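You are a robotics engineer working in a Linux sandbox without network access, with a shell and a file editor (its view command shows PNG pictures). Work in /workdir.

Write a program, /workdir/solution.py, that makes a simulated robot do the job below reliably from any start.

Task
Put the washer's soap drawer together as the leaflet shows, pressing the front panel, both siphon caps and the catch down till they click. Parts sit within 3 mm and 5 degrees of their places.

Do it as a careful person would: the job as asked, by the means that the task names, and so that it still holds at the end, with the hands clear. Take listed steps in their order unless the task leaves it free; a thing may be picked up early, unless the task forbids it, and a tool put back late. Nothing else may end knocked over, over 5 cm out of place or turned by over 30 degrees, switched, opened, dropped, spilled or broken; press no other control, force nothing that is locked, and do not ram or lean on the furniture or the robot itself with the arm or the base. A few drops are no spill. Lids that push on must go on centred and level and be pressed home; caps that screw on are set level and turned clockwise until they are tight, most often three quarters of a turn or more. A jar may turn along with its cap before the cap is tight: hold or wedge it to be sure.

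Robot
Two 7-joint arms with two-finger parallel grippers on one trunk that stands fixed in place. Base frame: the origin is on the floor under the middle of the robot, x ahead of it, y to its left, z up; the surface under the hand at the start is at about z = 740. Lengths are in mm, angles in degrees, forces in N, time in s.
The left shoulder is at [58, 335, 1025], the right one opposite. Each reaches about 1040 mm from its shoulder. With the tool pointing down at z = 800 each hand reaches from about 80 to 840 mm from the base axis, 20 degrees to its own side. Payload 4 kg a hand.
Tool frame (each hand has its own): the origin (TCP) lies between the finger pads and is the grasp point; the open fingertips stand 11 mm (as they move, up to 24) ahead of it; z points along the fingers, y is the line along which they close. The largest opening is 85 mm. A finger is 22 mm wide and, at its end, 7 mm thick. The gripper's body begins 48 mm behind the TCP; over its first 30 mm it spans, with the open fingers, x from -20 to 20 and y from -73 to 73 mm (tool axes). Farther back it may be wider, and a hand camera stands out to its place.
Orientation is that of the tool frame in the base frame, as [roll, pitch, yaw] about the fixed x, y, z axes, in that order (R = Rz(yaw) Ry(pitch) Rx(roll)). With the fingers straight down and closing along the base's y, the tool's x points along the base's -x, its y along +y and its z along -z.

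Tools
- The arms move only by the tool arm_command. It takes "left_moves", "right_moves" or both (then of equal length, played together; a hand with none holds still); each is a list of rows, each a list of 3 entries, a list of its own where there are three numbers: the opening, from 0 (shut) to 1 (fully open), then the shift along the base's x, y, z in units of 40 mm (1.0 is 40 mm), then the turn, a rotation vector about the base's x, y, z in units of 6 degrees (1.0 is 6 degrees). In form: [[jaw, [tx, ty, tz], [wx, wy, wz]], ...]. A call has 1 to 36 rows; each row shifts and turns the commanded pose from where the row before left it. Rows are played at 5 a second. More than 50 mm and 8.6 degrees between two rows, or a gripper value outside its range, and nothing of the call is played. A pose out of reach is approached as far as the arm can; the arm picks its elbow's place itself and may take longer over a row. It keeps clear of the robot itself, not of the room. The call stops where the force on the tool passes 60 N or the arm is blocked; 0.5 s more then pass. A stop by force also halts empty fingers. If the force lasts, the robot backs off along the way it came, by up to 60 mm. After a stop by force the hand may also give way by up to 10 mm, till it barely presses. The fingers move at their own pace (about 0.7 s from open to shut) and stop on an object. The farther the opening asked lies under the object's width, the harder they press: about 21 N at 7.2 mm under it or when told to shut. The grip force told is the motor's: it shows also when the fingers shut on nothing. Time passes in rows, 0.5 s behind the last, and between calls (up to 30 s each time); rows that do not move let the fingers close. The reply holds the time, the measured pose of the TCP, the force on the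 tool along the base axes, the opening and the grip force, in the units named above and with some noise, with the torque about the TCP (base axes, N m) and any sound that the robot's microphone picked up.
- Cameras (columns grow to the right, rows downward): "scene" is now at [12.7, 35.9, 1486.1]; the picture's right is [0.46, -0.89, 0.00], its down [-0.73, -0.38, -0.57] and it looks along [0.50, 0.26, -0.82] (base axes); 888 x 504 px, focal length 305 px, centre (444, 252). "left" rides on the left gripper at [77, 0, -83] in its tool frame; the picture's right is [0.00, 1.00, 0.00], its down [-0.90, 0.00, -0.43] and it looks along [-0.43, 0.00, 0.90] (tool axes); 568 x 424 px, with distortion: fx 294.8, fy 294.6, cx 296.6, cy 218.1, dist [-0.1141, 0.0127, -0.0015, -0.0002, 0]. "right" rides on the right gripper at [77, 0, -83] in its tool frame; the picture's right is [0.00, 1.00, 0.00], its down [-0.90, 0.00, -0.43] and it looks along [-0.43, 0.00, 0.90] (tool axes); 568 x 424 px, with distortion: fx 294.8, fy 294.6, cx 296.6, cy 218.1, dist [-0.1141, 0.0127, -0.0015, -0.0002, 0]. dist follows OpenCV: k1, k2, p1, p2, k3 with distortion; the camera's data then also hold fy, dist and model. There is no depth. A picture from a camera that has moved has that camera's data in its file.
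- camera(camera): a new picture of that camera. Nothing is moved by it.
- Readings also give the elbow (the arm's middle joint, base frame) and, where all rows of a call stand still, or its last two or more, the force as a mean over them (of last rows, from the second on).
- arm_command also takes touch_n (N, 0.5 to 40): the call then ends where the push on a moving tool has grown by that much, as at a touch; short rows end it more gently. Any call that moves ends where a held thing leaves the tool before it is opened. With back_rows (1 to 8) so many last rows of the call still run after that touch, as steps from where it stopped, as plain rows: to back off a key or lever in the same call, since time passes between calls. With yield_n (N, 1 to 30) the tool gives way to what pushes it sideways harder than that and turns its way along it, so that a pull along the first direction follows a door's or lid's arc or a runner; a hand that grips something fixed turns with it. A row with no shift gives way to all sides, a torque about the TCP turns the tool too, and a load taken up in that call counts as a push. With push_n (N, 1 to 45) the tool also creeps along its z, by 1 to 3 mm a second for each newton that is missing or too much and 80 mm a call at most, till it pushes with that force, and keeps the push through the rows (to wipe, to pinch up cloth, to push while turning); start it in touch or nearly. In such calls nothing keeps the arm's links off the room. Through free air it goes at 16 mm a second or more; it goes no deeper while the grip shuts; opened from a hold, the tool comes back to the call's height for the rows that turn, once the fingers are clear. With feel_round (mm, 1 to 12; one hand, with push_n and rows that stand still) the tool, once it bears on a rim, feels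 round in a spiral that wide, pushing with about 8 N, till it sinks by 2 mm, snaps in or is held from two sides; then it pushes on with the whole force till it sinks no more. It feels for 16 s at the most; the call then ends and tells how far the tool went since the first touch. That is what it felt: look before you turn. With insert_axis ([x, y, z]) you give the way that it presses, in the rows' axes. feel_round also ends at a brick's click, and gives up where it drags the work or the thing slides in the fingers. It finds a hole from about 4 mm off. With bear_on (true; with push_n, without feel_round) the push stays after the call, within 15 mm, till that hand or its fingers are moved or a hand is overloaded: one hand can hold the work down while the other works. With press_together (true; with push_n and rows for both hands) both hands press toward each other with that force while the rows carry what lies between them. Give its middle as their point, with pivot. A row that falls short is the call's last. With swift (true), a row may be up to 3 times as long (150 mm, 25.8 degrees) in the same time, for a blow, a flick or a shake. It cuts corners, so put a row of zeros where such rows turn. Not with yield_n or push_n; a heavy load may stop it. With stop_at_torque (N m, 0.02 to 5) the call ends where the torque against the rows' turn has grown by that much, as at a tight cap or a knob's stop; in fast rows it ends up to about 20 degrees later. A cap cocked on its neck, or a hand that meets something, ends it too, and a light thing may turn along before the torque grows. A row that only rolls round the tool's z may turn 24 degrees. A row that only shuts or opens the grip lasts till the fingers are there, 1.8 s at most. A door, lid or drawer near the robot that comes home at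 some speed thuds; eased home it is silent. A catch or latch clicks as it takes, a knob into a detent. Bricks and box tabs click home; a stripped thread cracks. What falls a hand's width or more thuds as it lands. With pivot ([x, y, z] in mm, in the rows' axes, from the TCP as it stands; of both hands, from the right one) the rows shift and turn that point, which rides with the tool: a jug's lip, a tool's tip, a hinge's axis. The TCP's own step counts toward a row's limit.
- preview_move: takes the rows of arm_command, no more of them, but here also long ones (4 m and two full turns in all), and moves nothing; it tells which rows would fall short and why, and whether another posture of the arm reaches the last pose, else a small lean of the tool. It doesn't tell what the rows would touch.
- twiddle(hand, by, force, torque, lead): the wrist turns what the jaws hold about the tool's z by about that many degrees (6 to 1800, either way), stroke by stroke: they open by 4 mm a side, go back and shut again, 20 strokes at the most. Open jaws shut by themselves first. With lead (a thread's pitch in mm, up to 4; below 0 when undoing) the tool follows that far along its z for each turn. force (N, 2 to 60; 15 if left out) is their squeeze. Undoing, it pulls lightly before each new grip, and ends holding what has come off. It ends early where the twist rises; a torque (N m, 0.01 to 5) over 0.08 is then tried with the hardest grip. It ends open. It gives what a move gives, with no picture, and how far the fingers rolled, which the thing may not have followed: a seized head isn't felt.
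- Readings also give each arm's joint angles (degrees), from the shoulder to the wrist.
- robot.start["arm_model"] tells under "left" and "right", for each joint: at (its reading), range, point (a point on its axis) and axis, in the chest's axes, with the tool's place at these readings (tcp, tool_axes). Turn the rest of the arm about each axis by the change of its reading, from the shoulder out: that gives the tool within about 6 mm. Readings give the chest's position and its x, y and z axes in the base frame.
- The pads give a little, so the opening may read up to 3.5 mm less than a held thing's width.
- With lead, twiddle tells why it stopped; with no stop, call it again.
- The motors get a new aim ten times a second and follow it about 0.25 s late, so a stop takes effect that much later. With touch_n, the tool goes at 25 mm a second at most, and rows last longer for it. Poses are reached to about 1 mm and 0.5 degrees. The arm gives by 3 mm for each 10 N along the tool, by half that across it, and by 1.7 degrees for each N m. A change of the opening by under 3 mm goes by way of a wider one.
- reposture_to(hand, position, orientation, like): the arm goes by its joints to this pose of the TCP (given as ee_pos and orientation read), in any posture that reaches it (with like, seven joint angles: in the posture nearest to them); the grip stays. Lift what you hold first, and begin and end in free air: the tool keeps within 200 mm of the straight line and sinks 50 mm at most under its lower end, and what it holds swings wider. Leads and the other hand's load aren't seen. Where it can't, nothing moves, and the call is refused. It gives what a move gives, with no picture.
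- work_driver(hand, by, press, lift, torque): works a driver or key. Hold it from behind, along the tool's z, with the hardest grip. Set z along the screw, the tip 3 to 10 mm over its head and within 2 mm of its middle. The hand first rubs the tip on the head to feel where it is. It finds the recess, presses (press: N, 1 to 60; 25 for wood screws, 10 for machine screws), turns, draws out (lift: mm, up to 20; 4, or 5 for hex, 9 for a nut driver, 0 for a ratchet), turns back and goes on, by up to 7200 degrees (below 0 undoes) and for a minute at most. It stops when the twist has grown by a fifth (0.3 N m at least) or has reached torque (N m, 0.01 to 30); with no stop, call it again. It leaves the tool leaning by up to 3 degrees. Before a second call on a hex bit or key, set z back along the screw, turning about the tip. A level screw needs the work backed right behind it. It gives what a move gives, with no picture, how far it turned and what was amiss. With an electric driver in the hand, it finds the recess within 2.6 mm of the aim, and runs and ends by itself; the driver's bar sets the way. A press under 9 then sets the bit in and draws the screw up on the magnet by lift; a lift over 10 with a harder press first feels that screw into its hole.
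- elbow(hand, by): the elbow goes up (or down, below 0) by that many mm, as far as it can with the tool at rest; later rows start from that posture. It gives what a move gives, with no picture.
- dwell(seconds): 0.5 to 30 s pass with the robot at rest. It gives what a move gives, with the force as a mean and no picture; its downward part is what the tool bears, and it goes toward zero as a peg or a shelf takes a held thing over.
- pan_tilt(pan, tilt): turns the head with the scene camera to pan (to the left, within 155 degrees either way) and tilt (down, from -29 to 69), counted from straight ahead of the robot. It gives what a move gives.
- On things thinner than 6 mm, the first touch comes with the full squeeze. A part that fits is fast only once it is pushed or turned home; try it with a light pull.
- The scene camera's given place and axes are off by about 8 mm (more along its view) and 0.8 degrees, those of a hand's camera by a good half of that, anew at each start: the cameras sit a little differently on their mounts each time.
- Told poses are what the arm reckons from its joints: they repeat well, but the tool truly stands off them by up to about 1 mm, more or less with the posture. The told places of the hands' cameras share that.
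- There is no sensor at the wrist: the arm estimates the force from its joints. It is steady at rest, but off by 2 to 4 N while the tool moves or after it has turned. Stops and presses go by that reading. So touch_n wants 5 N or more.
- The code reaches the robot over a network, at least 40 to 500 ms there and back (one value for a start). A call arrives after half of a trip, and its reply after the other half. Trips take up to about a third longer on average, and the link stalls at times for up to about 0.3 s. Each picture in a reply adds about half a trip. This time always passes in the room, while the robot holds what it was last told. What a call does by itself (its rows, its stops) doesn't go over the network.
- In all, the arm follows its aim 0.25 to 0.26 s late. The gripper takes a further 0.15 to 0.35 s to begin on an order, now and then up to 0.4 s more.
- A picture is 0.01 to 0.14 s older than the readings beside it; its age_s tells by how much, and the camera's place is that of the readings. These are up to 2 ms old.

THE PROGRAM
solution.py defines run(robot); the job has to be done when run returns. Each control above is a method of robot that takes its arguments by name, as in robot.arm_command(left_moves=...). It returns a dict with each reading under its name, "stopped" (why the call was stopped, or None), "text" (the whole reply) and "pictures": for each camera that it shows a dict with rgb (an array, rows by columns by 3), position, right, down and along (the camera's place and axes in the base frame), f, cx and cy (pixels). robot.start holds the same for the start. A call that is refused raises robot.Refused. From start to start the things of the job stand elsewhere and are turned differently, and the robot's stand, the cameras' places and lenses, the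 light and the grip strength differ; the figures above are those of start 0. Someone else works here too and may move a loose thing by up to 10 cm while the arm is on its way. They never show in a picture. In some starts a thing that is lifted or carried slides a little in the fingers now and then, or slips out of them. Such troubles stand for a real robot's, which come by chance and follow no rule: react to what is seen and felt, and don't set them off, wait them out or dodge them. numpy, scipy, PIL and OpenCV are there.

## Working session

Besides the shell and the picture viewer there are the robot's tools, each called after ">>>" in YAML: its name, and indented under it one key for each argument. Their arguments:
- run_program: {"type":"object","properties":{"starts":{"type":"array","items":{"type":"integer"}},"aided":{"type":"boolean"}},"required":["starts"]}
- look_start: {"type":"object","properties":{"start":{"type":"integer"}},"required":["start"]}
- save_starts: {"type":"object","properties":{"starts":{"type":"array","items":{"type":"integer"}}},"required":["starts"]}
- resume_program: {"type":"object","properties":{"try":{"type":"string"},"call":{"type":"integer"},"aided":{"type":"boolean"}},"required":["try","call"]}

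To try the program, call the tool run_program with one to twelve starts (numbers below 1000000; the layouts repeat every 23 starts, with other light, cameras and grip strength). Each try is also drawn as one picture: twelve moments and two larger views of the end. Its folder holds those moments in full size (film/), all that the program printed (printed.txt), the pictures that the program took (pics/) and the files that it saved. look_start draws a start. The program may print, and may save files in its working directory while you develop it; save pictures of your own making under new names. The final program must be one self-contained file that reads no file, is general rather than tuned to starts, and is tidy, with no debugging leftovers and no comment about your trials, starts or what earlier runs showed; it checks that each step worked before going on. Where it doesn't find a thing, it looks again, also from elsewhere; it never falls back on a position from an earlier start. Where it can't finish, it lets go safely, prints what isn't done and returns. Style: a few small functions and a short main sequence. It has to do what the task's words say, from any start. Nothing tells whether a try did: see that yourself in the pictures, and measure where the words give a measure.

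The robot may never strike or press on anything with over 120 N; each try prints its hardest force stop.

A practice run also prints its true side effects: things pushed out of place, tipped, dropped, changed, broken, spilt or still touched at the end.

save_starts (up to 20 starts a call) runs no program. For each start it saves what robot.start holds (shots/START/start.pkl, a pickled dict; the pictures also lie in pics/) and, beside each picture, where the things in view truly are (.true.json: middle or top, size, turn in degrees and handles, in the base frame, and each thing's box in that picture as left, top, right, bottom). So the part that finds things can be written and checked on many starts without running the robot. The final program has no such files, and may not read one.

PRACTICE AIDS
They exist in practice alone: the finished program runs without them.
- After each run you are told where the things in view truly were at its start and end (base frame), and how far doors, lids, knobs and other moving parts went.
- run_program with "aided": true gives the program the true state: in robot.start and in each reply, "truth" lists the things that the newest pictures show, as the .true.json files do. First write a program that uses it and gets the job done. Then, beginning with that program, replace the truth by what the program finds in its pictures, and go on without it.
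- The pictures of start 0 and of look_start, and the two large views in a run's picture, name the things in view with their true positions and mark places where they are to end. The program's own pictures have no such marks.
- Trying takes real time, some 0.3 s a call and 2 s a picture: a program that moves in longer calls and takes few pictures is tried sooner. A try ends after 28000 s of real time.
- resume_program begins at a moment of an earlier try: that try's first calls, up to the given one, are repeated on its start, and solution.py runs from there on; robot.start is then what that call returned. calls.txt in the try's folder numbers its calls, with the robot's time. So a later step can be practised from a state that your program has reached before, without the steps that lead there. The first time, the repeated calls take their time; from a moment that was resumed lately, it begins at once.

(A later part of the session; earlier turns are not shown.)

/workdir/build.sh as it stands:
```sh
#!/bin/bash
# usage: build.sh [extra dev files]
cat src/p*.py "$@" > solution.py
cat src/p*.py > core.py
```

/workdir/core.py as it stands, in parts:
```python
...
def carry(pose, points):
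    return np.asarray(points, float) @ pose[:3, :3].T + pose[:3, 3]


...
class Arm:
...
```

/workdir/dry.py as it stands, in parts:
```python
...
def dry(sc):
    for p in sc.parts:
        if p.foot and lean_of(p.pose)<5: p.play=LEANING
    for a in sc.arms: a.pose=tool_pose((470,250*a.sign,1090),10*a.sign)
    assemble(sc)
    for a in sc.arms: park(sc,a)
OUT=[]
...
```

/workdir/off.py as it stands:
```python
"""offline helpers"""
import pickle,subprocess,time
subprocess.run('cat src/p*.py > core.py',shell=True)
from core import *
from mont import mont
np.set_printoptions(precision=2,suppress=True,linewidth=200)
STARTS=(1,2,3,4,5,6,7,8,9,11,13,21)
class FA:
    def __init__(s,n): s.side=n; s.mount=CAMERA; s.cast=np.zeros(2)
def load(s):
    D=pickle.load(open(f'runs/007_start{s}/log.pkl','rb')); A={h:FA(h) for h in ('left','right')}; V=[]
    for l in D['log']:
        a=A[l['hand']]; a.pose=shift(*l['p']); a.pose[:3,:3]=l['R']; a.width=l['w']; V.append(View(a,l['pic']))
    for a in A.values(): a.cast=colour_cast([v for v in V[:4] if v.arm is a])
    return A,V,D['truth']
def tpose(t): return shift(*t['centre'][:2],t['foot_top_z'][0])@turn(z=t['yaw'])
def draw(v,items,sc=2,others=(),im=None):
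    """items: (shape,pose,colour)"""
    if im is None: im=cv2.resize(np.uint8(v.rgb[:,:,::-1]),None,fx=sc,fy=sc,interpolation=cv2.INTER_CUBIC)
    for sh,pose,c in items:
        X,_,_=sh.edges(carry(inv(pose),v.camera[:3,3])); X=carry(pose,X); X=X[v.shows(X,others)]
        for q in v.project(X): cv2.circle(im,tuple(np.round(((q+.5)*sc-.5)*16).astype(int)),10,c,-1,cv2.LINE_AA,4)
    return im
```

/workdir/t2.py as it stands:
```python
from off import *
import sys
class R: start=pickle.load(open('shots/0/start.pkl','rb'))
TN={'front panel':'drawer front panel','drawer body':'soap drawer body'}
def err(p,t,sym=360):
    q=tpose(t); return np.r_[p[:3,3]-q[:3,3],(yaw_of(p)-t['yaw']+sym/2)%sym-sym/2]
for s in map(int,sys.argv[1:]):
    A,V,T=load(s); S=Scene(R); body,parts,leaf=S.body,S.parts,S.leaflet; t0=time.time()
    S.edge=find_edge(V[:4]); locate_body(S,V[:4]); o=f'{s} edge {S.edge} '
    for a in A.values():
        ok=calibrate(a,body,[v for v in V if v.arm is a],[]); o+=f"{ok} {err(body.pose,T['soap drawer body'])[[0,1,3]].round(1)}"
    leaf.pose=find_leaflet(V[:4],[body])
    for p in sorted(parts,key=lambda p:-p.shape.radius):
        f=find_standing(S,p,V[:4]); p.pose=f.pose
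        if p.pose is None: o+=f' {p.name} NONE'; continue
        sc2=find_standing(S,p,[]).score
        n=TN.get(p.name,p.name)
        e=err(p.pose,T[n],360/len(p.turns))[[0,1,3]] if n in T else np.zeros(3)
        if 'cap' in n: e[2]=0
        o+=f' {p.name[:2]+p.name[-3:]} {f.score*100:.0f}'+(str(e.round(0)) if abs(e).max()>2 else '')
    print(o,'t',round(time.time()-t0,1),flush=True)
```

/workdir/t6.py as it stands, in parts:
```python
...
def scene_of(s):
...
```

```bash
cd /workdir && cat src/p6_steps.py
```

```text
# ---------------------------------------------------------------- looking round

NEAR_AND_FAR = [(470, 245, 1090, 8, 0), (690, 245, 1080, 8, -8)]
ELSEWHERE = [(620, 450, 1060, 50, 0), (560, 130, 1100, -20, -4)]


def apart(thing, pose, other):
    """How far the thing's middle is shifted from one pose to the other, and by how many degrees it is turned."""
    angle = min(np.linalg.norm(untwist(inv(pose) @ other @ turn(z=yaw))[:3]) for yaw in thing.turns)
    if len(thing.turns) > 4:
        angle = lean_of(inv(pose) @ other)
    return np.linalg.norm(carry(pose, thing.shape.middle) - carry(other, thing.shape.middle)), angle


def park(scene, arm):
    if np.linalg.norm((arm.pose - arm.rest)[:3, 3]) > 20:
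        travel(scene, arm, arm.rest)


def take_turn(scene, arm):
    """Gets the other arm out of the way."""
    for other in scene.arms:
        if other is not arm:
            park(scene, other)


def get_ready(scene, arm):
    """Brings the arm into the posture with the elbow up."""
    for x, y, z in ((470, 250, 1090), (450, 350, 1090), (400, 300, 1150)):
        pose = tool_pose((x, y * arm.sign, z), 10 * arm.sign)
        angles = Rotation.from_matrix(pose[:3, :3]).as_euler('xyz', degrees=True)
        with suppress(scene.robot.Refused):
            return arm.note(scene.robot.reposture_to(hand=arm.side, position=pose[:3, 3].tolist(),
                                                     orientation=angles.tolist(), like=ELBOW_UP))
    raise Trouble(f'the {arm.side} arm cannot get into its posture')


def draw_back(scene, arm):
    """Opens empty fingers and lifts the hand clear, also of a part that may have fallen."""
    if not arm.load and arm.opening == 0:
        arm.grip(arm.width + GAP)
    arm.move(overhead(arm.bulk(), arm.pose, scene.ceiling() + 20), 8)


def overview(scene, thorough):
    """Views of the whole table from both hands."""
    views, stations = [], NEAR_AND_FAR + ELSEWHERE * thorough
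    for arm in sorted(scene.arms, key=lambda arm: arm.sign * arm.pose[1, 3]):
        arm.opening = 0.0 if arm.load else 85.0
        for x, y, z, yaw, tilt in stations:
            if y < 200:
                take_turn(scene, arm)
            travel(scene, arm, tool_pose((x, y * arm.sign, z), yaw * arm.sign, tilt))
            views.append(arm.look())
        arm.cast = colour_cast(views[-len(stations):])
        if thorough:
            park(scene, arm)
    return views


def close_ups(scene, target, distance, arm=None, tilts=(12, 12, 12)):
    """Views of the target from three sides."""
    ways = {a: list(lookouts(scene, a, target, distance)) for a in ([arm] if arm else scene.arms)}
    arm, views = max(ways, key=lambda a: len(ways[a])), []
    if not ways[arm]:
        raise Trouble('no camera gets there')
    take_turn(scene, arm)
    arm.opening = 0.0 if arm.load else 85.0
    for roll, tilt in zip(np.array([140, 50, -40]) * arm.sign, tilts):
        travel(scene, arm, min(ways[arm], key=lambda way: abs(way[0] - roll) + 2 * abs(way[1] - tilt))[2])
        views.append(arm.look())
    return views


def locate_body(scene, views):
    """Each guess is tried with the seated parts where they would then be."""
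    body, fits = scene.body, []
    view, pose = guess_body(body, views)
    for guess in [pose, pose @ turn(z=180)] + ([] if body.pose is None else [level(body.pose)]):
        scene.place(body, guess)
        fits.append(fit(body, guess, [view], scene.seated(), [0.5, 0.5, 3, 6, 6, 5]))
    pose, match = max(fits, key=lambda f: f[1])
    scene.place(body, pose)
    if match < 0.6:
        raise Trouble('the drawer body is not found')


def locate_parts(scene, views):
    loose = [part for part in scene.parts if not part.seated and not scene.holding(part)]
    for part in loose:
        part.pose = None
    for part in sorted(loose, key=lambda part: (part.astray, -part.shape.radius)):
        found = seek(scene, part, views) if part.astray else find_standing(scene, part, views)
        if found.score > 0.22:
            part.pose, part.play = found.pose, found.play
    plates = [part.pose for part in loose if part.pose is not None and part.play is LEANING]
    known = scene.holder.pose is not None
    if len(plates) == 2 or plates and not (known and np.linalg.norm((plates[0] - scene.holder.pose)[:2, 3]) < 28):
        scene.holder.pose = shift(*np.mean(plates, 0)[:2, 3], TABLE) @ turn(z=yaw_of(plates[0]))


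def seek(scene, part, views):
    """Looks closely for a part that may have fallen: where its colour shows, else into the body."""
    found, near = find_fallen(scene, part, views), 170 + 0.6 * part.shape.radius
    for _ in range(3):
        part.pose, target = found.pose, None if found.score < 0.05 else carry(found.pose, part.shape.middle)
        if target is not None and any(any(lookouts(scene, arm, target, near)) for arm in scene.arms):
            close = close_ups(scene, target, near, tilts=(12, -15, -15))
        else:
            target = carry(scene.body.pose, [0, 0, 40])
            close = close_ups(scene, target, 260)
        found = find_fallen(scene, part, close)
        if found.score > 0.4 and np.linalg.norm(carry(found.pose, part.shape.middle) - target) < 50:
            break
    part.pose = None
    return found


def survey(scene, thorough):
    for arm in scene.arms:
        draw_back(scene, arm)
    views = overview(scene, thorough)
    scene.edge = find_edge(views)
    locate_body(scene, views)
    scene.leaflet.pose = find_leaflet(views, [scene.body])
    for arm in [arm for arm in scene.arms[::-1] if not arm.calibrated]:
        close = close_ups(scene, carry(scene.body.pose, [0, 0, 40]), 260, arm)
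        arm.calibrated = calibrate(arm, scene.body, close + [v for v in views if v.arm is arm], [scene.leaflet])
        if not arm.calibrated:
            raise Trouble('the drawer body is not seen clearly')
        scene.leaflet.pose = find_leaflet(views, [scene.body])
    locate_parts(scene, views)
    scene.views = views


def confirm(scene, thing, view, play, least):
    """Measures a thing where it was last seen."""
    lean, height = thing.play
    pose, match = fit(thing, thing.pose, [view], scene.others(thing), [lean, lean, play, play, play, height])
    if match < least:
        raise Trouble(f'the {thing.name} is not where it was')
    scene.place(thing, pose)


def measure_body(scene, views):
    body = scene.body
    pose, match = fit(body, level(body.pose), views, scene.others(body), [0.15, 0.15, 1.5, 3, 3, 1])
    if match < 0.5:
        pose, match = fit(body, level(body.pose), views, scene.others(body), [0.15, 0.15, 4, 9, 9, 1])
    if match < 0.5:
        raise Trouble('the drawer body is not where it was')
    scene.place(body, pose)


def measure_hold(arm, view):
    """Finds how the part sits in the fingers; it is taken to sit as before unless it has clearly slid."""
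    part, pads = arm.load, view.tool @ shift(z=15)
    pose, match = fit(part, view.tool @ arm.taken, [view], [], [0.5, 1.0, 0.6, 1.2, 1.0, 0.5], pads)
    for play, least in ((1, 0.0), (2, 0.65)):
        slid, better = fit(part, pose, [view], [], [0.5, 12 * play, 0.6, 6 * play, 1.0, 8 * play], pads)
        if better > max(match + 0.1 * play, least) and max(apart(part, pose, slid)) > 2:
            pose, match, arm.taken = slid, better, inv(view.tool) @ slid
    arm.hold, part.pose = inv(view.tool) @ pose, pose


# ---------------------------------------------------------------- picking up and setting down

def come_over(scene, arm, tool):
    take_turn(scene, arm)
    travel(scene, arm, overhead(arm.bulk(), tool, scene.ceiling()))


def take(scene, thing, plan):
    arm = plan.arm
    arm.opening = min(plan.width + GAP, 85)
    come_over(scene, arm, shift(z=35) @ thing.pose @ inv(plan.hold))
    confirm(scene, thing, arm.look(), 5, 0.45)
    tool = thing.pose @ inv(plan.hold)
    for height, stride, force in ((25, 40, 25), (0, 4, 10)):
        if arm.move(shift(z=height) @ tool, stride, touch_n=force)['stopped'] and (arm.pose - tool)[2, 3] > 2.5:
            raise Trouble(f'the fingers met something at the {thing.name}')
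    if np.ptp(carry(thing.pose, thing.shape.corners)[:, 2]) < 6:
        arm.move(shift(z=-9) @ tool, 1.5, touch_n=6)
        arm.move(shift(z=-0.8) @ arm.pose)
    confirm(scene, thing, arm.look(), 2, 0.3)
    arm.grip(0)
    if abs(arm.width - plan.width) > 2:
        raise Trouble(f'the fingers missed the {thing.name}')
    arm.load, arm.span = thing, arm.width
    arm.hold = arm.taken = inv(arm.pose) @ thing.pose


def pick_up(scene, part, plan):
    take(scene, part, plan)
    plan.arm.move(shift(z=35) @ plan.arm.pose, 10)
    measure_hold(plan.arm, plan.arm.look())


def let_go(arm):
    """Eases any push, opens the fingers and lifts them away."""
    arm.load = None
    if arm.force[2] > 4:
        arm.move(shift(z=0.3 * arm.force[2]) @ arm.pose)
    arm.grip(arm.width + GAP)
    arm.move(shift(z=50) @ arm.pose, 10)


def set_down(scene, arm, goal):
    part = arm.load
    come_over(scene, arm, goal @ inv(arm.hold))
    measure_hold(arm, arm.look())
    arm.move(shift(z=12) @ goal @ inv(arm.hold), 15, touch_n=15)
    measure_hold(arm, arm.look())
    arm.move(shift(z=-4) @ goal @ inv(arm.hold), 1.5, touch_n=7)
    let_go(arm)
    part.pose, part.play, part.astray = goal, FLAT, lean_of(goal) > 1


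def set_aside(scene, arm):
    """Sets the part in hand down on the table, if there is a way to."""
    part = arm.load
    plan = next(filter(None, (plan_move(scene, part, part.pose, stop) for stop in free_stops(scene, part))), None)
    if plan:
        set_down(scene, arm, plan.goal)


def seat_in_reach(scene, part, cost, margin):
    """Whether the part has room in its seat, and a hand can work there at less than this cost."""
    seat, loose = scene.seat(part), scene.clutter(part, scene.body, *scene.seated())
    return has_room(part, seat, loose, margin) and plan_move(scene, part, seat, seat, limit=cost)


def body_suits(scene, part, pose):
    """Whether, with the body at this pose, there is room round the part and its seat is in easy reach."""
    start = scene.body.pose
    scene.place(scene.body, pose)
    suits = has_room(part, part.pose, carry(pose, scene.body.shape.skin), 29) and seat_in_reach(scene, part, 22, 8)
    scene.place(scene.body, start)
    return suits


def slide_body(scene, part):
    """Slides the body by as little as it takes to make it suit the part."""
    body, start, loose = scene.body, scene.body.pose, scene.clutter(scene.body, *scene.seated())
    margin = min(4, clearance([(body.shape.solids, np.eye(4))], start, loose) - 0.5)
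    moves = itertools.product(range(40, -141, -20), range(-80, 81, 20), range(-75, 76, 25))
    for x, y, yaw in [] if body_suits(scene, part, start) else sorted(moves, key=np.linalg.norm):
        goal = shift(x, y) @ level(start) @ turn(z=yaw)
        if goal[0, 3] > scene.edge + 100 and all(has_room(body, pose, loose, margin) for pose in steps(start, goal, 10)):
            if plan := body_suits(scene, part, goal) and plan_move(scene, body, start, goal):
                take(scene, body, plan)
                plan.arm.move(goal @ inv(plan.arm.hold), 4, touch_n=25)
                return let_go(plan.arm)
    raise Trouble(f'no hand can bring the {part.name} to its place')


# ---------------------------------------------------------------- putting in

def line_up(scene, arm, seat):
    """Measures the part and the body in one picture; gives the tool's pose with the part in its seat."""
    view = arm.look()
    measure_hold(arm, view)
    measure_body(scene, [view])
    return scene.body.pose @ seat @ inv(arm.hold)


def lower(scene, arm, seat):
    """Lowers the part until it touches; gives how far over its seat it then is."""
    part = arm.load
    for height in (8, 5, 3):
        arm.move(shift(z=part.stroke + height) @ line_up(scene, arm, seat), 8)
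    home = line_up(scene, arm, seat)
    if not arm.move(shift(z=part.stroke - 5) @ home, 1, touch_n=7)['stopped']:
        arm.move(home @ arm.hold @ shift(0, part.nudge, -4) @ inv(arm.hold), 1.5, touch_n=8)
    return (arm.pose - home)[2, 3]


def press_home(scene, part, arm, seat):
    """Presses the part down with the shut fingertips and feels that it is home. A part that clicks is pressed
    harder and harder until it has; if it is down and gives no more, it had clicked before."""
    tool, top = scene.body.pose @ seat @ inv(arm.hold), [0, 0, part.shape.corners[:, 2].max()]
    tip = min(carry(tool, [(x, 0, finger_reach(0)) for x in (0, -11, 11)]), key=lambda point: round(point[2] - tool[2, 3]))
    arm.opening = 0.0
    come_over(scene, arm, shift(*carry(scene.seat(part), top) - tip) @ shift(z=part.stroke) @ tool)
    measure_body(scene, [arm.look()])
    home = shift(*carry(scene.seat(part), top) - tip) @ tool
    arm.move(shift(z=part.stroke) @ home, 8)
    for force in (18, 28, 40) if part.clicks else (8,):
        arm.move(shift(z=-force) @ home, 1.5, touch_n=force)
        height = (arm.pose - home)[2, 3] + 0.3 * arm.force[2]
        if arm.clicked and height < 4:
            break
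    arm.move(shift(z=50) @ arm.pose, 10)
    if height > (4 if arm.clicked else 2):
        part.astray = True
        raise Trouble(f'the {part.name} does not go home')


def insert(scene, arm, goal):
    """Puts the part into its seat; where it catches on the way, it is lifted and tried a little aside."""
    part, seat = arm.load, inv(scene.body.pose) @ goal
    come_over(scene, arm, goal @ inv(arm.hold))
    for aside in ((0, 0), (0, 0), (0, 0.9), (0, -0.9), (0.9, 0), (-0.9, 0)):
        arm.clicked = False
        height = lower(scene, arm, seat @ shift(*aside))
        if height < (part.stroke - 7 if part.clicks else part.stroke / 3):
            let_go(arm)
            if part.clicks or height > 2:
                press_home(scene, part, arm, seat)
            part.seated = True
            return check_seats(scene, [] if part.clicks and arm.clicked else [part], [arm.look()])
        arm.move(shift(z=part.stroke + 8 - height) @ arm.pose, 5)
    set_aside(scene, arm)
    part.astray = True
    raise Trouble(f'the {part.name} does not go in')


def check_seats(scene, parts, views):
    """Makes sure that the parts are seen in their seats."""
    measure_body(scene, views)
    for part in parts:
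        pose, match = fit(part, part.pose, views, scene.others(part), [2, 2, 3, 7, 7, 1])
        distance, angle = apart(part, part.pose, pose)
        if match < 0.15 or distance > 5 or angle > 6:
            part.seated, part.astray = False, True
            raise Trouble(f'the {part.name} is not seen in its place')


def has_entered(scene, part):
    """Whether a part that is not in hand is in its seat, or so far on its way that a press will do."""
    x, y, z = carry(inv(scene.seat(part)) @ part.pose, part.shape.middle) - part.shape.middle
    upright = apart(part, scene.seat(part), part.pose)[1] < (8 if part.clicks else 4)
    return upright and np.hypot(x, y) < (4.5 if part.clicks else 2.5) and z < (part.stroke - 4 if part.clicks else 2.5)


def finish_entered(scene, part):
    if part.clicks:
        plan = plan_move(scene, part, scene.seat(part), scene.seat(part))
        if plan is None:
            raise Trouble(f'no hand reaches the {part.name}')
        plan.arm.hold, plan.arm.clicked = plan.hold, False
        press_home(scene, part, plan.arm, inv(scene.body.pose) @ plan.goal)
    part.seated = True


# ---------------------------------------------------------------- the job

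def advance(scene, part):
    """Does the next thing that brings the part nearer to its seat."""
    if part.pose is None:
        part.astray = True
        raise Trouble(f'the {part.name} is not found')
    if scene.holding(part):
        plan = next_move(scene, part)
        if plan is None:
            set_aside(scene, scene.holding(part))
            raise Trouble(f'the {part.name} cannot be put in as it is held')
        (insert if plan.direct else set_down)(scene, plan.arm, plan.goal)
    elif has_entered(scene, part):
        finish_entered(scene, part)
    elif plan := seat_in_reach(scene, part, 50, 2.5) and next_move(scene, part):
        pick_up(scene, part, plan)
    else:
        scene.views = []
        slide_body(scene, part)


def assemble(scene):
    """Works on the first part that is missing and looks the drawer over at the end. After any trouble the
    table is surveyed anew, from more sides if the trouble stays."""
    troubles = Counter()
    for _ in range(150):
        part = next((part for part in scene.parts if not part.seated), None)
        try:
            if not scene.views:
                survey(scene, troubles[part] > 1)
            elif part:
                advance(scene, part)
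            else:
                views = close_ups(scene, carry(scene.body.pose, [0, 0, 50]), 260)
                return check_seats(scene, [part for part in scene.parts if not part.clicks], views)
        except Trouble as trouble:
            troubles[part] += 1
            if troubles[part] == 10:
                raise
            print(f'Looking again: {trouble}')
            scene.views = []
            if part and troubles[part] > 2:
                part.astray = True
    raise Trouble('the work does not come to an end')


def clear_hand(scene, arm):
    """Sets down what the hand still holds and takes the hand away."""
    with suppress(Trouble):
        draw_back(scene, arm)
        if arm.load:
            set_aside(scene, arm)
    with suppress(Trouble):
        if arm.load:
            arm.move(shift(z=TABLE - 3 - lowest(arm.bulk(), arm.pose)) @ arm.pose, 3, touch_n=7)
            let_go(arm)
    with suppress(Trouble):
        park(scene, arm)


def run(robot):
    scene = Scene(robot)
    try:
        for arm in scene.arms:
            get_ready(scene, arm)
        assemble(scene)
    except (Trouble, robot.Refused) as trouble:
        missing = ', '.join(part.name for part in scene.parts if not part.seated) or 'the last check'
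        print(f'Stopped because {trouble}. Not done: {missing}.')
    for arm in sorted(scene.arms, key=lambda arm: not arm.load):
        clear_hand(scene, arm)
```

```bash
cd /workdir && cat dev.py inj.py refind.py rec.py sm.sh inj.sh
```

```text
# ================= dev hooks
import pickle, re, sys, time, traceback
np.set_printoptions(precision=1, suppress=True, linewidth=200)
LOG = open('log.txt', 'w')
DEV = dict(n=0, views=[], scene=None, t=0, quiet=0)
def log(*a): print('%6.1f' % DEV['t'], *a, file=LOG, flush=True)
_note = Arm.note
def _n(self, reply):
    r = _note(self, reply); DEV['t'] = reply.get('t', 0); self.q = reply[f'{self.side}_joint angles']; DEV['truth'] = reply.get('truth') or DEV.get('truth')
    tx = reply.get('text', '') or ''
    extra = [l for l in tx.split('\n') if re.search('sound|heard|click|thud|short|reach', l, re.I)]
    if reply.get('stopped') or extra: log('   >', self.side, (reply.get('stopped') or '').replace('the force on the tool changed by as much as was asked; the commanded pose now','TOUCH@').split('@')[0][:130], '|', ' '.join(extra)[:200], 'F', self.force)
    if abs(self.q[6]) > 172 or abs(self.q[5]) > 114 or self.q[2] > 40: log('   joints', self.side, self.q)
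    return r
Arm.note = _n
_follow = Arm.follow
def _fo(self, poses, **o):
    try: r = _follow(self, poses, **o)
    except Trouble: log('SLIP', self.side, self.pose[:3, 3], 'from', poses[0][:3, 3], 'to', poses[-1][:3, 3], 'w', self.width); raise
    e = untwist(inv(poses[-1]) @ self.pose)
    if not r['stopped'] and abs(e).max() > 3 and not o: log('   off', self.side, e, np.round(self.wrist(poses[-1])))
    return r
Arm.follow = _fo
_look = Arm.look
def _l(self):
    v = _look(self); v.n = DEV['n']; DEV['n'] += 1
    DEV['views'].append(dict(side=self.side, tool=v.tool, width=v.width, lens=v.lens, dist=v.distortion, mount=self.mount, cast=self.cast, fits=[], t=DEV['t']))
    cv2.imwrite('v%03d.png' % v.n, np.uint8(v.rgb[:, :, ::-1]))
    return v
Arm.look = _l
_fit = fit
def fit(thing, pose, views, others, leeway, pivot=None):
    p, m = _fit(thing, pose, views, others, leeway, pivot)
    if DEV['quiet']: return p, m
    pv = shift(*carry(pose, thing.shape.middle)) if pivot is None else pivot
    if DEV.get('on'): log('   fit', thing.name, 'v', [v.n for v in views], untwist(inv(pv) @ p @ inv(pose) @ pv), '%.2f' % m)
    for v in views: DEV['views'][v.n]['fits'].append(dict(name=thing.name, start=pose, pose=p, match=m, leeway=leeway, pivot=pivot, others=[(t.name, t.pose) for t in others], mount=v.arm.mount))
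    return p, m
def _wrap(name, show, quiet=0):
    f = globals()[name]
    def g(*a, **k):
        DEV['quiet'] += quiet; t0 = time.process_time()
        try: r = f(*a, **k)
        except Trouble as e:
            if not hasattr(e, 'told'): log('TROUBLE in', name, e); e.told = 1
            raise
        finally: DEV['quiet'] -= quiet
        DEV['cpu'] = time.process_time() - t0
        show(r, *a, **k); return r
    globals()[name] = g
def xyz(p): return None if p is None else np.r_[p[:3, 3], yaw_of(p), lean_of(p)]
def _found(tag):
    def show(r, sc, p, views):
        if DEV['quiet']: return
        if tag == 'FALLEN':
            t = DEV.get('T', {}).get({'front panel': 'drawer front panel'}.get(p.name, p.name))
            log(tag, p.name, None if r.pose is None else np.r_[carry(r.pose, p.shape.middle), lean_of(r.pose)].round(), '%.2f' % r.score, 'FLP'[[FLAT, LEANING, PERCHED].index(r.play)], 'v%d-%d' % (views[0].n, views[-1].n), 'cpu %.0f' % DEV['cpu'], t and ('true', np.r_[t['centre'], t['tilt']]))
        else: log(tag, p.name, xyz(r.pose), '%.2f' % r.score, r.play, [v.n for v in views], 'cpu %.0f' % DEV['cpu'])
        for v in views:
            if tag == 'FALLEN': DEV['views'][v.n]['fits'].append(dict(name=p.name, start=r.pose, pose=r.pose, match=r.score, leeway=[], pivot=None, others=[(t.name, t.pose) for t in sc.others(p)], mount=v.arm.mount, edge=sc.edge))
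    return show
_wrap('calibrate', lambda r, arm, body, *a: log('cal', arm.side, r, untwist(inv(CAMERA) @ arm.mount), xyz(body.pose)))
_wrap('find_standing', _found('find'), 1); _wrap('find_fallen', _found('FALLEN'), 1)
_wrap('locate_body', lambda r, s, v: log('find body', xyz(s.body.pose), 'edge', s.edge))
_wrap('find_leaflet', lambda r, *a: log('leaflet', xyz(r)))
for _f_ in ('advance', 'insert', 'check_seats'): _wrap(_f_, lambda *a: None)
_wrap('lower', lambda r, s, a, *k: log('  down %.1f' % r, 'F', a.force, 'w', a.width))
_wrap('press_home', lambda r, s, p, a, seat: log('  pressed', p.name, a.clicked))
_wrap('finish_entered', lambda r, s, p: log('FINISHED ENTERED', p.name))
_move = Arm.move
def _mv(self, goal, stride=40.0, **o):
    r = _move(self, goal, stride, **o)
    if stride == 1.5 and len(sys._getframe(1).f_code.co_name) == 10: log('  press', o['touch_n'], 'h %.1f' % ((self.pose - goal)[2, 3] - o['touch_n']), self.force, self.clicked, bool(r['stopped']))
    return r
Arm.move = _mv
_wrap('next_move', lambda r, s, p: log('NO PLAN', p.name) if r is None else log('PLAN', p.name, 'held' if s.holding(p) else 'pick', r.arm.side, 'w%.0f cost %.0f' % (r.width, r.cost), 'tilts %.0f %.0f' % (lean_of(p.pose @ inv(r.hold) @ DOWN), lean_of(r.goal @ inv(r.hold) @ DOWN)), 'seat' if r.direct else xyz(r.goal), 'cpu %.0f' % DEV['cpu']))
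_wrap('set_down', lambda r, s, a, g: log('SET DOWN', xyz(g)))
_wrap('slide_body', lambda r, s, p: log('BODY SLID', xyz(s.body.pose), 'cpu %.0f' % DEV['cpu']))
_wrap('survey', lambda r, *a: DEV.update(on=1))
_wrap('pick_up', lambda r, s, p, plan: log('  held', plan.arm.width, untwist(inv(plan.hold) @ plan.arm.hold)))
_travel = travel
def travel(scene, arm, goal):
    if arm.load and arm.load.name in DEV.get('drops', {}) and np.linalg.norm((goal - arm.pose)[:2, 3]) > 60:
        f = DEV['drops'].pop(arm.load.name); real = scene.robot
        class Fake:
            def arm_command(s, **k):
                key = f'{arm.side}_moves'; rows = k[key]; d = np.cumsum([np.hypot(*r[1][:2]) for r in rows]); n = max(0, int(np.searchsorted(d, f * d[-1])) - 2)
                rows = rows[:n] + [[min(1, (arm.span + 14) / 85), r[1], r[2]] for r in rows[n:n + 5]]
                r = real.arm_command(**{key: rows}); r['stopped'] = 'the held thing left the tool'; log('INJECTED', arm.load.name, f); return r
        arm.robot = Fake()
        try: return _travel(scene, arm, goal)
        finally: arm.robot = real
    return _travel(scene, arm, goal)
_advance = advance
def advance(scene, part):
    if 'drops' in DEV:
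        if DEV.setdefault('tr', Counter())[part.name] >= 5: log('GAVE UP', part.name); raise scene.robot.Refused('gave up')
        if part.name in SKIP:
            log('SKIPPED', part.name); scene.parts.remove(part); DEV.setdefault('skipped', []).append(part)
            if scene.holding(part): clear_hand(scene, scene.holding(part))
            return
        try: return _advance(scene, part)
        except Trouble: DEV['tr'][part.name] += 1; raise
    return _advance(scene, part)
_others = Scene.others
Scene.others = lambda s, *k: _others(s, *k) + [p for p in DEV.get('skipped', []) if p.pose is not None and p not in k]
SKIP, DROP, COUNT = [], [], 3
_run = run
def run(robot):
    if robot.start.get('truth'):
        rng = np.random.default_rng(int(abs(robot.start['left_ee_pos'][0] * 10 + robot.start['right_ee_pos'][1] * 100)))
        DEV['drops'] = {p.name: round(rng.uniform(*WHERE), 2) for p in rng.permutation([p for p in make_parts() if any(k in p.name for k in DROP)])[:COUNT]}
        cam = robot.camera
        def camera(**k):
            r = cam(**k); T = r.get('truth') or []; DEV.setdefault('T', {}).update(T if isinstance(T, dict) else {t['name']: t for t in T}); return r
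        robot.camera = camera
    try: _run(robot)
    except Exception: log(traceback.format_exc()); print(traceback.format_exc()[-250:])
    pickle.dump(DEV['views'], open('views.pkl', 'wb')); log('END cpu', round(time.process_time()))
SKIP = []; DROP = ['panel', 'cap', 'grille', 'comb', 'gate', 'sieve', 'catch']; WHERE = (0.15, 1.0); COUNT = 3
"""re-run find_fallen on recorded view groups: refind.py RUN pattern [max]"""
from vw import *
import re
def groups(r,pat):
    for l in open(rundir(r)+'/log.txt'):
        m=re.search(r'FALLEN (.*?) (None|\[.*?\]) (\d\.\d\d) . v(\d+)-(\d+).*?(array\((.*)\)\))?$',l)
        if m and re.search(pat,m[1]): yield m[1],m[2],m[3],int(m[4]),int(m[5]),m[7]
def rebuild(r,name,a):
    f=[f for f in getview(r,a).fits if 'edge' in f and f['name']==name][0]
    sc=Scene(R); T={t.name:t for t in sc.parts+[sc.body,sc.holder,sc.leaflet]}
    for n,p in f['others']: T[n].pose=p
    sc.edge=f['edge']; T[name].astray=True
    return sc,T[name]
if __name__=='__main__':
  r=sys.argv[1]; sel=[int(k) for k in sys.argv[3:]]
  for name,old,score,a,b,true in groups(r,sys.argv[2]):
    if sel and a not in sel: continue
    sc,p=rebuild(r,name,a); t0=time.time(); f=find_fallen(sc,p,[getview(r,n) for n in range(a,b+1)])
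    print(name[-6:],a,b,'was',score,'now',None if f.pose is None else np.r_[carry(f.pose,p.shape.middle),lean_of(f.pose)].round(),'%.2f'%f.score,'FLP'[[FLAT,LEANING,PERCHED].index(f.play)],true and true.replace(' ',''),'%.0fs'%(time.time()-t0),flush=True)
"""rebuild the scene of a FALLEN record and dry-run the recovery: rec.py RUN view..."""
from dry import *
import vw
def scene_at(r,n):
    f=[f for f in vw.getview(r,n).fits if 'edge' in f][-1]
    sc=Scene(vw.R); T={t.name:t for t in sc.parts+[sc.body,sc.holder,sc.leaflet]}
    for name,p in f['others']: T[name].pose=p
    part=T[f['name']]; part.pose=f['pose']; sc.edge=f['edge']
    for p in sc.parts: p.seated=p.pose is not None and p is not part and np.allclose(p.pose,sc.seat(p),atol=1)
    for a in sc.arms: a.pose=a.rest
    sc.views=[V()]
    return sc,part
if __name__=='__main__':
  for n in sys.argv[2:]:
    sc,part=scene_at(sys.argv[1],int(n)); OUT.clear(); t0=time.time()
    try:
        for _ in range(14):
            if part.seated: break
            if not sc.views: survey(sc,False)
            advance(sc,part)
    except (Trouble,SystemError) as e: OUT.append('TROUBLE '+str(e)[:30])
    print(n,part.name,' '.join(OUT),round(time.time()-t0,1))
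#!/bin/bash
# short summary of a run's logs
for r in runs/$1*; do echo "== $r"; grep -E "TROUBLE|INJECTED|SKIPPED|NO PLAN|SLIP|FALLEN|FINISHED|SET DOWN|BODY|Error|END|pop|thud|press [0-9]|PLAN.* pick .*tilts ([3-9][0-9]|[0-9]+ [3-9][0-9])${2:+|$2}" $r/log.txt | cut -c1-${W:-140}; done
#!/bin/bash
# one line per event of an injection run
for r in runs/$1*; do echo "== $r"
python3 - $r <<'P'
import re,sys
out=[]
for l in open(sys.argv[1]+'/log.txt'):
    l=re.sub(r'\s+',' ',l.replace('array','').replace('siphon ','')).strip(); t=l.split(' ')[0].split('.')[0]
    if 'INJECTED' in l: out.append('\n'+t+' DROP '+l.split('INJECTED ')[1])
    elif 'FALLEN' in l:
        m=re.search(r'FALLEN (.*?) (None|\[.*?\]) (\d\.\d\d) (.) v(\d+)-(\d+)(.*)',l)
        if int(m[6])-int(m[5])==2:
            p=[float(x) for x in re.findall(r'-?\d+',m[2])]; q=[float(x) for x in re.findall(r'-?\d+(?=\.)',m[7])][-4:]
            ok=len(p)==4==len(q) and max(abs(a-b) for a,b in zip(p[:3],q))<4 and abs(p[3]-q[3])<10
            out.append('<%s v%s %s%s z%d/%d%s>'%(m[1].split()[-1],m[5],m[4],m[3],q[2] if q else 0,q[3] if q else 0,'' if ok else ' WRONG%s'%m[2].replace('. ',' ')))
    elif 'TROUBLE' in l: out.append('!'+t+' '+re.sub('the |out of the fingers','',l.split(' ',4)[4])+';')
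    elif m:=re.search('GAVE UP|NO PLAN|FINISHED|SET DOWN|BODY SLID|.*Error.*|END',l): out.append(m[0])
print(' '.join(out).strip())
P
done
```

```bash
cd /workdir && ./build.sh dev.py && time python3 t2.py 1 2 3 4 5 6 7 8 9 11 13 21 2>&1 | tail -20 | cut -c1-220; python3 refind.py 029_start0 cap 2>&1 | cut -c1-160
```

```text
1 edge 431.0 True [-1.   1.3 -0.3]True [-1.2  0.4 -0.4] frnel 91 bllle 96 taeve 63 yelle 72 liate 86 poomb 59 retch 85 yecap 90 blcap 90 t 11.1
2 edge 386.0 True [ 0.1  0.2 -0.2]True [ 0.3 -0.7 -0.4] frnel 93 bllle 94 taeve 80 yelle 82[ 1. -2. -0.] liate 84 poomb 73 retch 88 yecap 91 blcap 89 t 11.2
3 edge 335.0 True [-0.5  0.1  0.2]True [-0.8 -1.1  0. ] frnel 90[-2. -1.  0.] bllle 93 taeve 79 yelle 70 liate 92 poomb 67 retch 88 yecap 95 blcap 91 t 9.8
4 edge 389.0 True [ 1.1 -0.3 -0.2]True [ 0.6  0.3 -0.3] frnel 93 bllle 83 taeve 70 yelle 74 liate 89 poomb 71 retch 90 yecap 79 blcap 89 t 11.7
5 edge 437.0 True [ 1.1 -0.4  0.3]True [ 0.3 -0.8  0.3] frnel 88 bllle 90 taeve 89 yelle 76 liate 92 poomb 60 retch 88 yecap 64 blcap 96 t 11.4
6 edge 437.0 True [-0.6 -0.1  0.4]True [-0.4 -0.5  0.4] frnel 94 bllle 84 taeve 77 yelle 75 liate 88 poomb 62 retch 85 yecap 68 blcap 97 t 12.9
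7 edge 431.0 True [ 0.1 -0.7 -0.3]True [ 0.4 -1.4 -0.4] frnel 93 bllle 91 taeve 66 yelle 66 liate 85 poomb 69 retch 86 yecap 81 blcap 97 t 10.9
8 edge 389.0 True [3.9 2.5 0.2]True [-0.6  0.1  0.3] frnel 80[3. 2. 0.] bllle 59[ 4.  3. -0.] taeve 63 yelle 52 liate 46[3. 3. 1.] poomb 39[4. 3. 1.] retch 86[ 4.  3. -0.] yecap 62[2. 4. 0.] blcap 91[4. 2. 0.] t 13.4
9 edge 431.0 True [-1.4  0.4  0.2]True [-0.9  0.6  0.2] frnel 65 bllle 87 taeve 86 yelle 85 liate 90 poomb 64 retch 74 yecap 82 blcap 87 t 10.9
11 edge 389.0 True [ 0.4 -0.3  0. ]True [ 0.6 -0.7 -0. ] frnel 90 bllle 86 taeve 81 yelle 75 liate 92 poomb 77 retch 86 yecap 90 blcap 86 t 10.5
13 edge 434.0 True [ 0.5 -0.1  0.4]True [-0.4  0.1  0.4] frnel 94 bllle 84 taeve 65 yelle 73 liate 91 poomb 69 retch 79 yecap 83 blcap 85 t 9.8
21 edge 383.0 True [-0.2 -0.2  0.4]True [ 0.5 -0.1  0.3] frnel 72 bllle 83 taeve 91 yelle 82 liate 91 poomb 78 retch 73 yecap 74 blcap 88 t 8.5
on cap 22 25 was 0.64 now [735.  51. 750.  90.] 0.65 F [736.,51.,750.,89.] 5s
on cap 26 28 was 0.86 now [735.  51. 750.  90.] 0.86 F [736.,51.,750.,89.] 4s
on cap 31 34 was 0.61 now [734.  51. 751.  90.] 0.61 F [736.,51.,750.,89.] 6s
on cap 35 37 was 0.87 now [735.  51. 750.  90.] 0.87 F [736.,51.,750.,89.] 4s
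on cap 77 84 was 0.88 now [702. 253. 759. 180.] 0.87 F [703.,253.,758.,180.] 11s
on cap 85 87 was 0.95 now [703. 253. 759. 180.] 0.95 F [703.,253.,758.,180.] 5s
on cap 117 124 was 0.82 now [525. -63. 759. 180.] 0.83 F [526.,-63.,758.,180.] 8s
on cap 125 127 was 0.94 now [526. -63. 759. 180.] 0.94 F [526.,-63.,758.,180.] 5s
on cap 157 164 was 0.79 now [704. 252. 758. 180.] 0.80 F [703.,253.,758.,180.] 13s
on cap 165 167 was 0.97 now [703. 253. 758. 180.] 0.97 F [703.,253.,758.,180.] 5s
on cap 197 204 was 0.78 now [527. -62. 759. 180.] 0.76 F [527.,-62.,758.,180.] 12s
on cap 205 207 was 0.95 now [527. -62. 759. 180.] 0.95 F [527.,-62.,758.,180.] 7s
real	2m13.775s
user	4m0.455s
sys	0m0.525s
```

```bash
cd /workdir && grep -nE "PLAN|fit|TROUBLE|FALLEN" runs/029_start16/log.txt | sed -n 1,40p | cut -c1-170; python3 vw.py 029_start16 1 2 - 20 21
```

```text
16:  59.2 PLAN front panel pick left w21 cost 8 tilts 0 0 seat cpu 0
17:  77.0    fit front panel v [10] [ 0.  -0.  -0.   1.1  0.9 -0.1] 0.85
18:  81.6    fit front panel v [11] [ 0.  -0.  -0.1  0.2 -0.5 -0. ] 0.79
19:  85.7    fit front panel v [12] [-0.1  0.1 -0.1  0.2  0.7 -0.3] 0.93
20:  85.7    fit front panel v [12] [-0.1 -0.1 -0.   0.   0.  -0.1] 0.93
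21:  85.7    fit front panel v [12] [-0.1 -0.1 -0.   0.   0.  -0.1] 0.93
23:  85.7 PLAN front panel held left w17 cost 7 tilts 0 0 seat cpu 0
27:  93.7 TROUBLE in insert the front panel slipped out of the fingers
28: 112.9    fit drawer body v [14] [ 0.1 -0.1  0.3  0.9 -1.1 -0.9] 0.60
29: 112.9    fit drawer body v [14] [ 0.1 -0.   0.3  0.9 -1.  -0.9] 0.52
30: 112.9    fit drawer body v [14] [ 0.1 -0.1 -0.1  0.7 -0.1 -0.9] 0.60
41: 112.9 FALLEN front panel [615.  80. 811. 101.] 0.42 P v13-16 cpu 17 ('true', array([614.,  80., 808.,  97.]))
42: 163.1 FALLEN front panel [614.  79. 807.  98.] 0.80 P v17-19 cpu 17 ('true', array([614.,  80., 808.,  97.]))
43: 163.1 PLAN front panel pick left w66 cost 172 tilts 57 34 [ 684.   219.   839.8 -162.9   90. ] cpu 3
44: 187.4    fit front panel v [20] [ 0.6  0.9  0.1  6.3  7.3 -0.6] 0.89
45: 193.1    fit front panel v [21] [ 0.  0. -0.  0.  0.  0.] 0.00
46: 193.1 TROUBLE in pick_up the front panel is not where it was
47: 235.3    fit drawer body v [25] [-0.1  0.1  0.3  1.6 -0.7  0.4] 0.64
48: 235.3    fit drawer body v [25] [-0.1  0.   0.4  1.7 -0.7  0.2] 0.54
49: 235.3    fit drawer body v [25] [-0.1  0.1 -0.  -1.3  0.2  0.4] 0.63
60: 235.3 FALLEN front panel [614.  80. 808.  97.] 0.76 P v22-29 cpu 27 ('true', array([614.,  80., 808.,  97.]))
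61: 281.3 FALLEN front panel [614.  79. 808.  98.] 0.77 P v30-32 cpu 18 ('true', array([614.,  80., 808.,  97.]))
62: 281.3 PLAN front panel pick left w66 cost 172 tilts 58 34 [ 684.   219.   839.8 -162.9   90. ] cpu 3
63: 306.8    fit front panel v [33] [ 0.4  0.9  0.2  6.7  7.5 -0.6] 0.90
64: 312.5    fit front panel v [34] [-0.  0. -0.  0. -0.  0.] 0.00
65: 312.5 TROUBLE in pick_up the front panel is not where it was
66: 354.7    fit drawer body v [36] [ 0.1 -0.   0.3  0.8 -1.5 -1. ] 0.60
67: 354.7    fit drawer body v [36] [ 0.1  0.   0.3  0.7 -1.4 -0.9] 0.51
68: 354.7    fit drawer body v [36] [ 0.1 -0.   0.   1.2 -0.7 -1. ] 0.60
69: 354.7 TROUBLE in locate_body the drawer body is not found
70: 396.7    fit drawer body v [50] [-0.1  0.1  0.3  1.5 -1.   0.7] 0.63
71: 396.7    fit drawer body v [50] [-0.1  0.   0.3  1.9 -1.1  0.1] 0.55
72: 396.7    fit drawer body v [50] [-0.1  0.1 -0.1 -1.2  0.4  0.6] 0.62
83: 396.7 FALLEN front panel [614.  80. 808.  98.] 0.74 P v43-50 cpu 32 ('true', array([614.,  80., 808.,  97.]))
84: 442.5 FALLEN front panel [614.  79. 807.  98.] 0.80 P v51-53 cpu 19 ('true', array([614.,  80., 808.,  97.]))
85: 442.5 PLAN front panel pick left w66 cost 172 tilts 57 34 [ 684.   219.   839.8 -162.9   90. ] cpu 2
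86: 468.2    fit front panel v [54] [ 0.6  0.8  0.1  6.2  6.8 -0.5] 0.90
87: 474.2    fit front panel v [55] [-0. -0.  0.  0.  0.  0.] 0.00
88: 474.2 TROUBLE in pick_up the front panel is not where it was
89: 516.6    fit drawer body v [59] [-0.1  0.1  0.3  1.3 -0.4  0.2] 0.64
```

View /workdir/v/a.png

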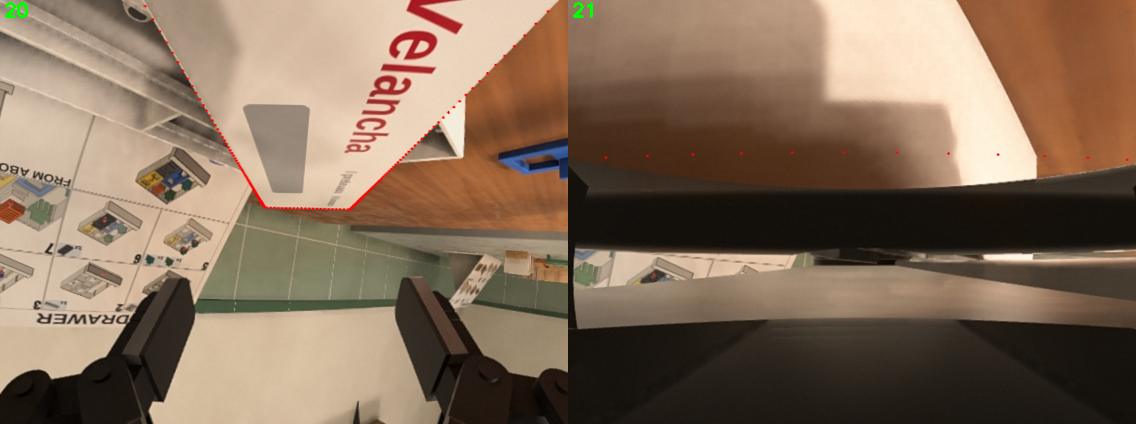

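```bash
cd /workdir && grep -nE "INJECTED|SLIP|edge|PLAN release" runs/029_start4/log.txt | cut -c1-190 | head; cat dry.py
```

```text
1:  13.4 find body [607.6 169.6 735.5 179.3   0.1] edge 389.0
144: 262.0 INJECTED blue grille 0.38
146: 264.1 SLIP left [578.8 184.1 865.2] from [465.7 111.3 837.8] to [606.6 202.3 865. ] w 20.1
151: 279.3 find body [606.3 163.7 739.5 179.6   0.3] edge 389.0
251: 424.6 INJECTED tablet sieve 0.66
253: 428.1 SLIP left [549.  153.  886.7] from [ 549.8 -181.1  859. ] to [548.8 213.7 886.4] w 18.0
258: 445.3 find body [606.1 163.7 740.  179.6   0.2] edge 389.0
290: 532.0 PLAN release catch pick left w40 cost 23 tilts 16 16 seat cpu 0
297: 545.9 PLAN release catch held left w36 cost 9 tilts 16 17 seat cpu 0
298: 545.9 INJECTED release catch 0.34
"""kinematic dry run over the layouts"""
from t6 import *
import core
class V: bare=lambda s,g:True
def follow(self,poses,**o):
    for p in poses:
        if not self.reaches(p,14): OUT.append('!reach%s'%np.round(self.wrist(p))); break
    self.pose=poses[-1]; self.width=self.opening
    if self.load: self.load.pose=self.pose@self.hold; self.width=self.span
    return dict(stopped=None)
Arm.follow=follow; Arm.look=lambda s:None
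core.confirm=core.measure_hold=core.check_seats=lambda *a:None
_take=core.take
def take(scene,thing,plan):
    arm,width,hold=plan[1:4]
    OUT.append('%s%s%d/%d%s'%(thing.name[0]+thing.name.split()[-1][:2],arm.side[0].upper(),round(lean_of(thing.pose@inv(hold)@DOWN)),width,'' if plan.direct else '>%d'%round(lean_of(plan.goal))))
    g=Arm.grip
    def grip(s,o): s.opening=o; s.width=width if o==0 else o
    Arm.grip=grip
    try: _take(scene,thing,plan)
    finally: Arm.grip=g
core.take=take
def survey(scene,thorough):
    for arm in scene.arms: draw_back(scene,arm)
    cc=core.colour_cast; core.colour_cast=lambda v:0; overview(scene,True); core.colour_cast=cc
    for arm in scene.arms[::-1]: close_ups(scene,carry(scene.body.pose,[0,0,40]),260,arm)
    scene.views=[V()]; scene.edge=380; scene.place(scene.body,scene.body.pose)
core.survey=survey
def insert(scene,arm,goal):
    part=arm.load
    come_over(scene,arm,goal@inv(arm.hold)); arm.move(goal@inv(arm.hold)); let_go(arm); part.seated=True; scene.place(scene.body,scene.body.pose)
core.insert=insert
def say(s): raise SystemError(s)
core.print=say
def dry(sc):
    for p in sc.parts:
        if p.foot and lean_of(p.pose)<5: p.play=LEANING
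    for a in sc.arms: a.pose=tool_pose((470,250*a.sign,1090),10*a.sign)
    assemble(sc)
    for a in sc.arms: park(sc,a)
OUT=[]
if __name__=='__main__':
  for s in (map(int,sys.argv[1:]) if sys.argv[1:] else range(23)):
    sc=scene_of(s); OUT.clear(); t0=time.time()
    try: dry(sc)
    except (Trouble,SystemError) as e: OUT.append('TROUBLE '+str(e))
    print(s,' '.join(OUT),round(time.time()-t0,1))
```

```bash
cd /workdir && sed -n 288,304p runs/029_start4/log.txt | cut -c1-200; cat > t30.py <<'E'
"""how near to the table edge do loaded routes go?"""
from dry import *
import dry as D
R=[]
_f=Arm.follow
def fo(self,poses,**o):
    if self.load and len(poses)>3:
        xs=[carry(p@self.hold,self.load.shape.middle) for p in [self.pose]+poses]; xs=np.array(xs)
        dip=min(xs[0,0],xs[-1,0])-xs[:,0].min()
        if dip>5: R.append('%s dip%d to %d z%d'%(self.load.name[-5:],dip,xs[:,0].min(),xs[:,2].max()))
    return _f(self,poses,**o)
Arm.follow=fo
for s in range(23):
    sc=scene_of(s); R.clear(); OUT.clear(); dry(sc); print(s,R)
E
time python3 t30.py
```

```text
 532.0    fit drawer body v [96] [ 0.1 -0.1 -0.   0.1 -0.1  0. ] 0.93
 532.0    fit tablet sieve v [96] [-0.4  0.5  0.1  0.2 -0.1  0.8] 0.97
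 532.0 PLAN release catch pick left w40 cost 23 tilts 16 16 seat cpu 0
 537.2    fit release catch v [97] [ 0.  -0.  -0.2 -0.   0.7 -0. ] 1.00
 542.3    fit release catch v [98] [-0.   0.  -0.5 -0.2  0.7 -0.1] 0.93
 545.9    fit release catch v [99] [ 0.1  0.6 -0.2 -0.   0.2 -0.1] 0.99
 545.9    fit release catch v [99] [ 0.   1.1 -0.1 -0.   0.  -0.3] 0.99
 545.9    fit release catch v [99] [ 0.1  1.4 -0.1 -0.1  0.  -0.3] 0.99
 545.9   held 39.9 [ 0.1  0.4 -0.3 -0.2  0.5  0.4]
 545.9 PLAN release catch held left w36 cost 9 tilts 16 17 seat cpu 0
 545.9 INJECTED release catch 0.34
 548.4    > left the held thing left the tool | heard: thud F [ 2.2  0.1 -0.7]
 548.4 SLIP left [563.9 139.3 866.5] from [469.6 234.5 839.5] to [601.7 101.5 866.5] w 54.3
 548.4 TROUBLE in insert the release catch slipped out of the fingers
 562.6    fit drawer body v [100] [-0.2  0.1 -0.3  2.1  0.1 -0.4] 0.98
 562.6    fit drawer body v [100] [-0.1 -0.2 -0.3  2.   1.  -0.8] 0.60
 562.6    fit drawer body v [100] [-0.2 -0.1  0.2 -0.   0.1 -0.4] 0.98
0 []
1 []
2 []
3 []
4 []
5 []
6 []
7 [' comb dip192 to 524 z873']
8 []
9 []
10 []
11 []
12 []
13 []
14 []
15 []
16 []
17 []
18 []
19 []
20 []
21 []
22 []
real	1m40.890s
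user	1m39.896s
sys	0m1.124s
```

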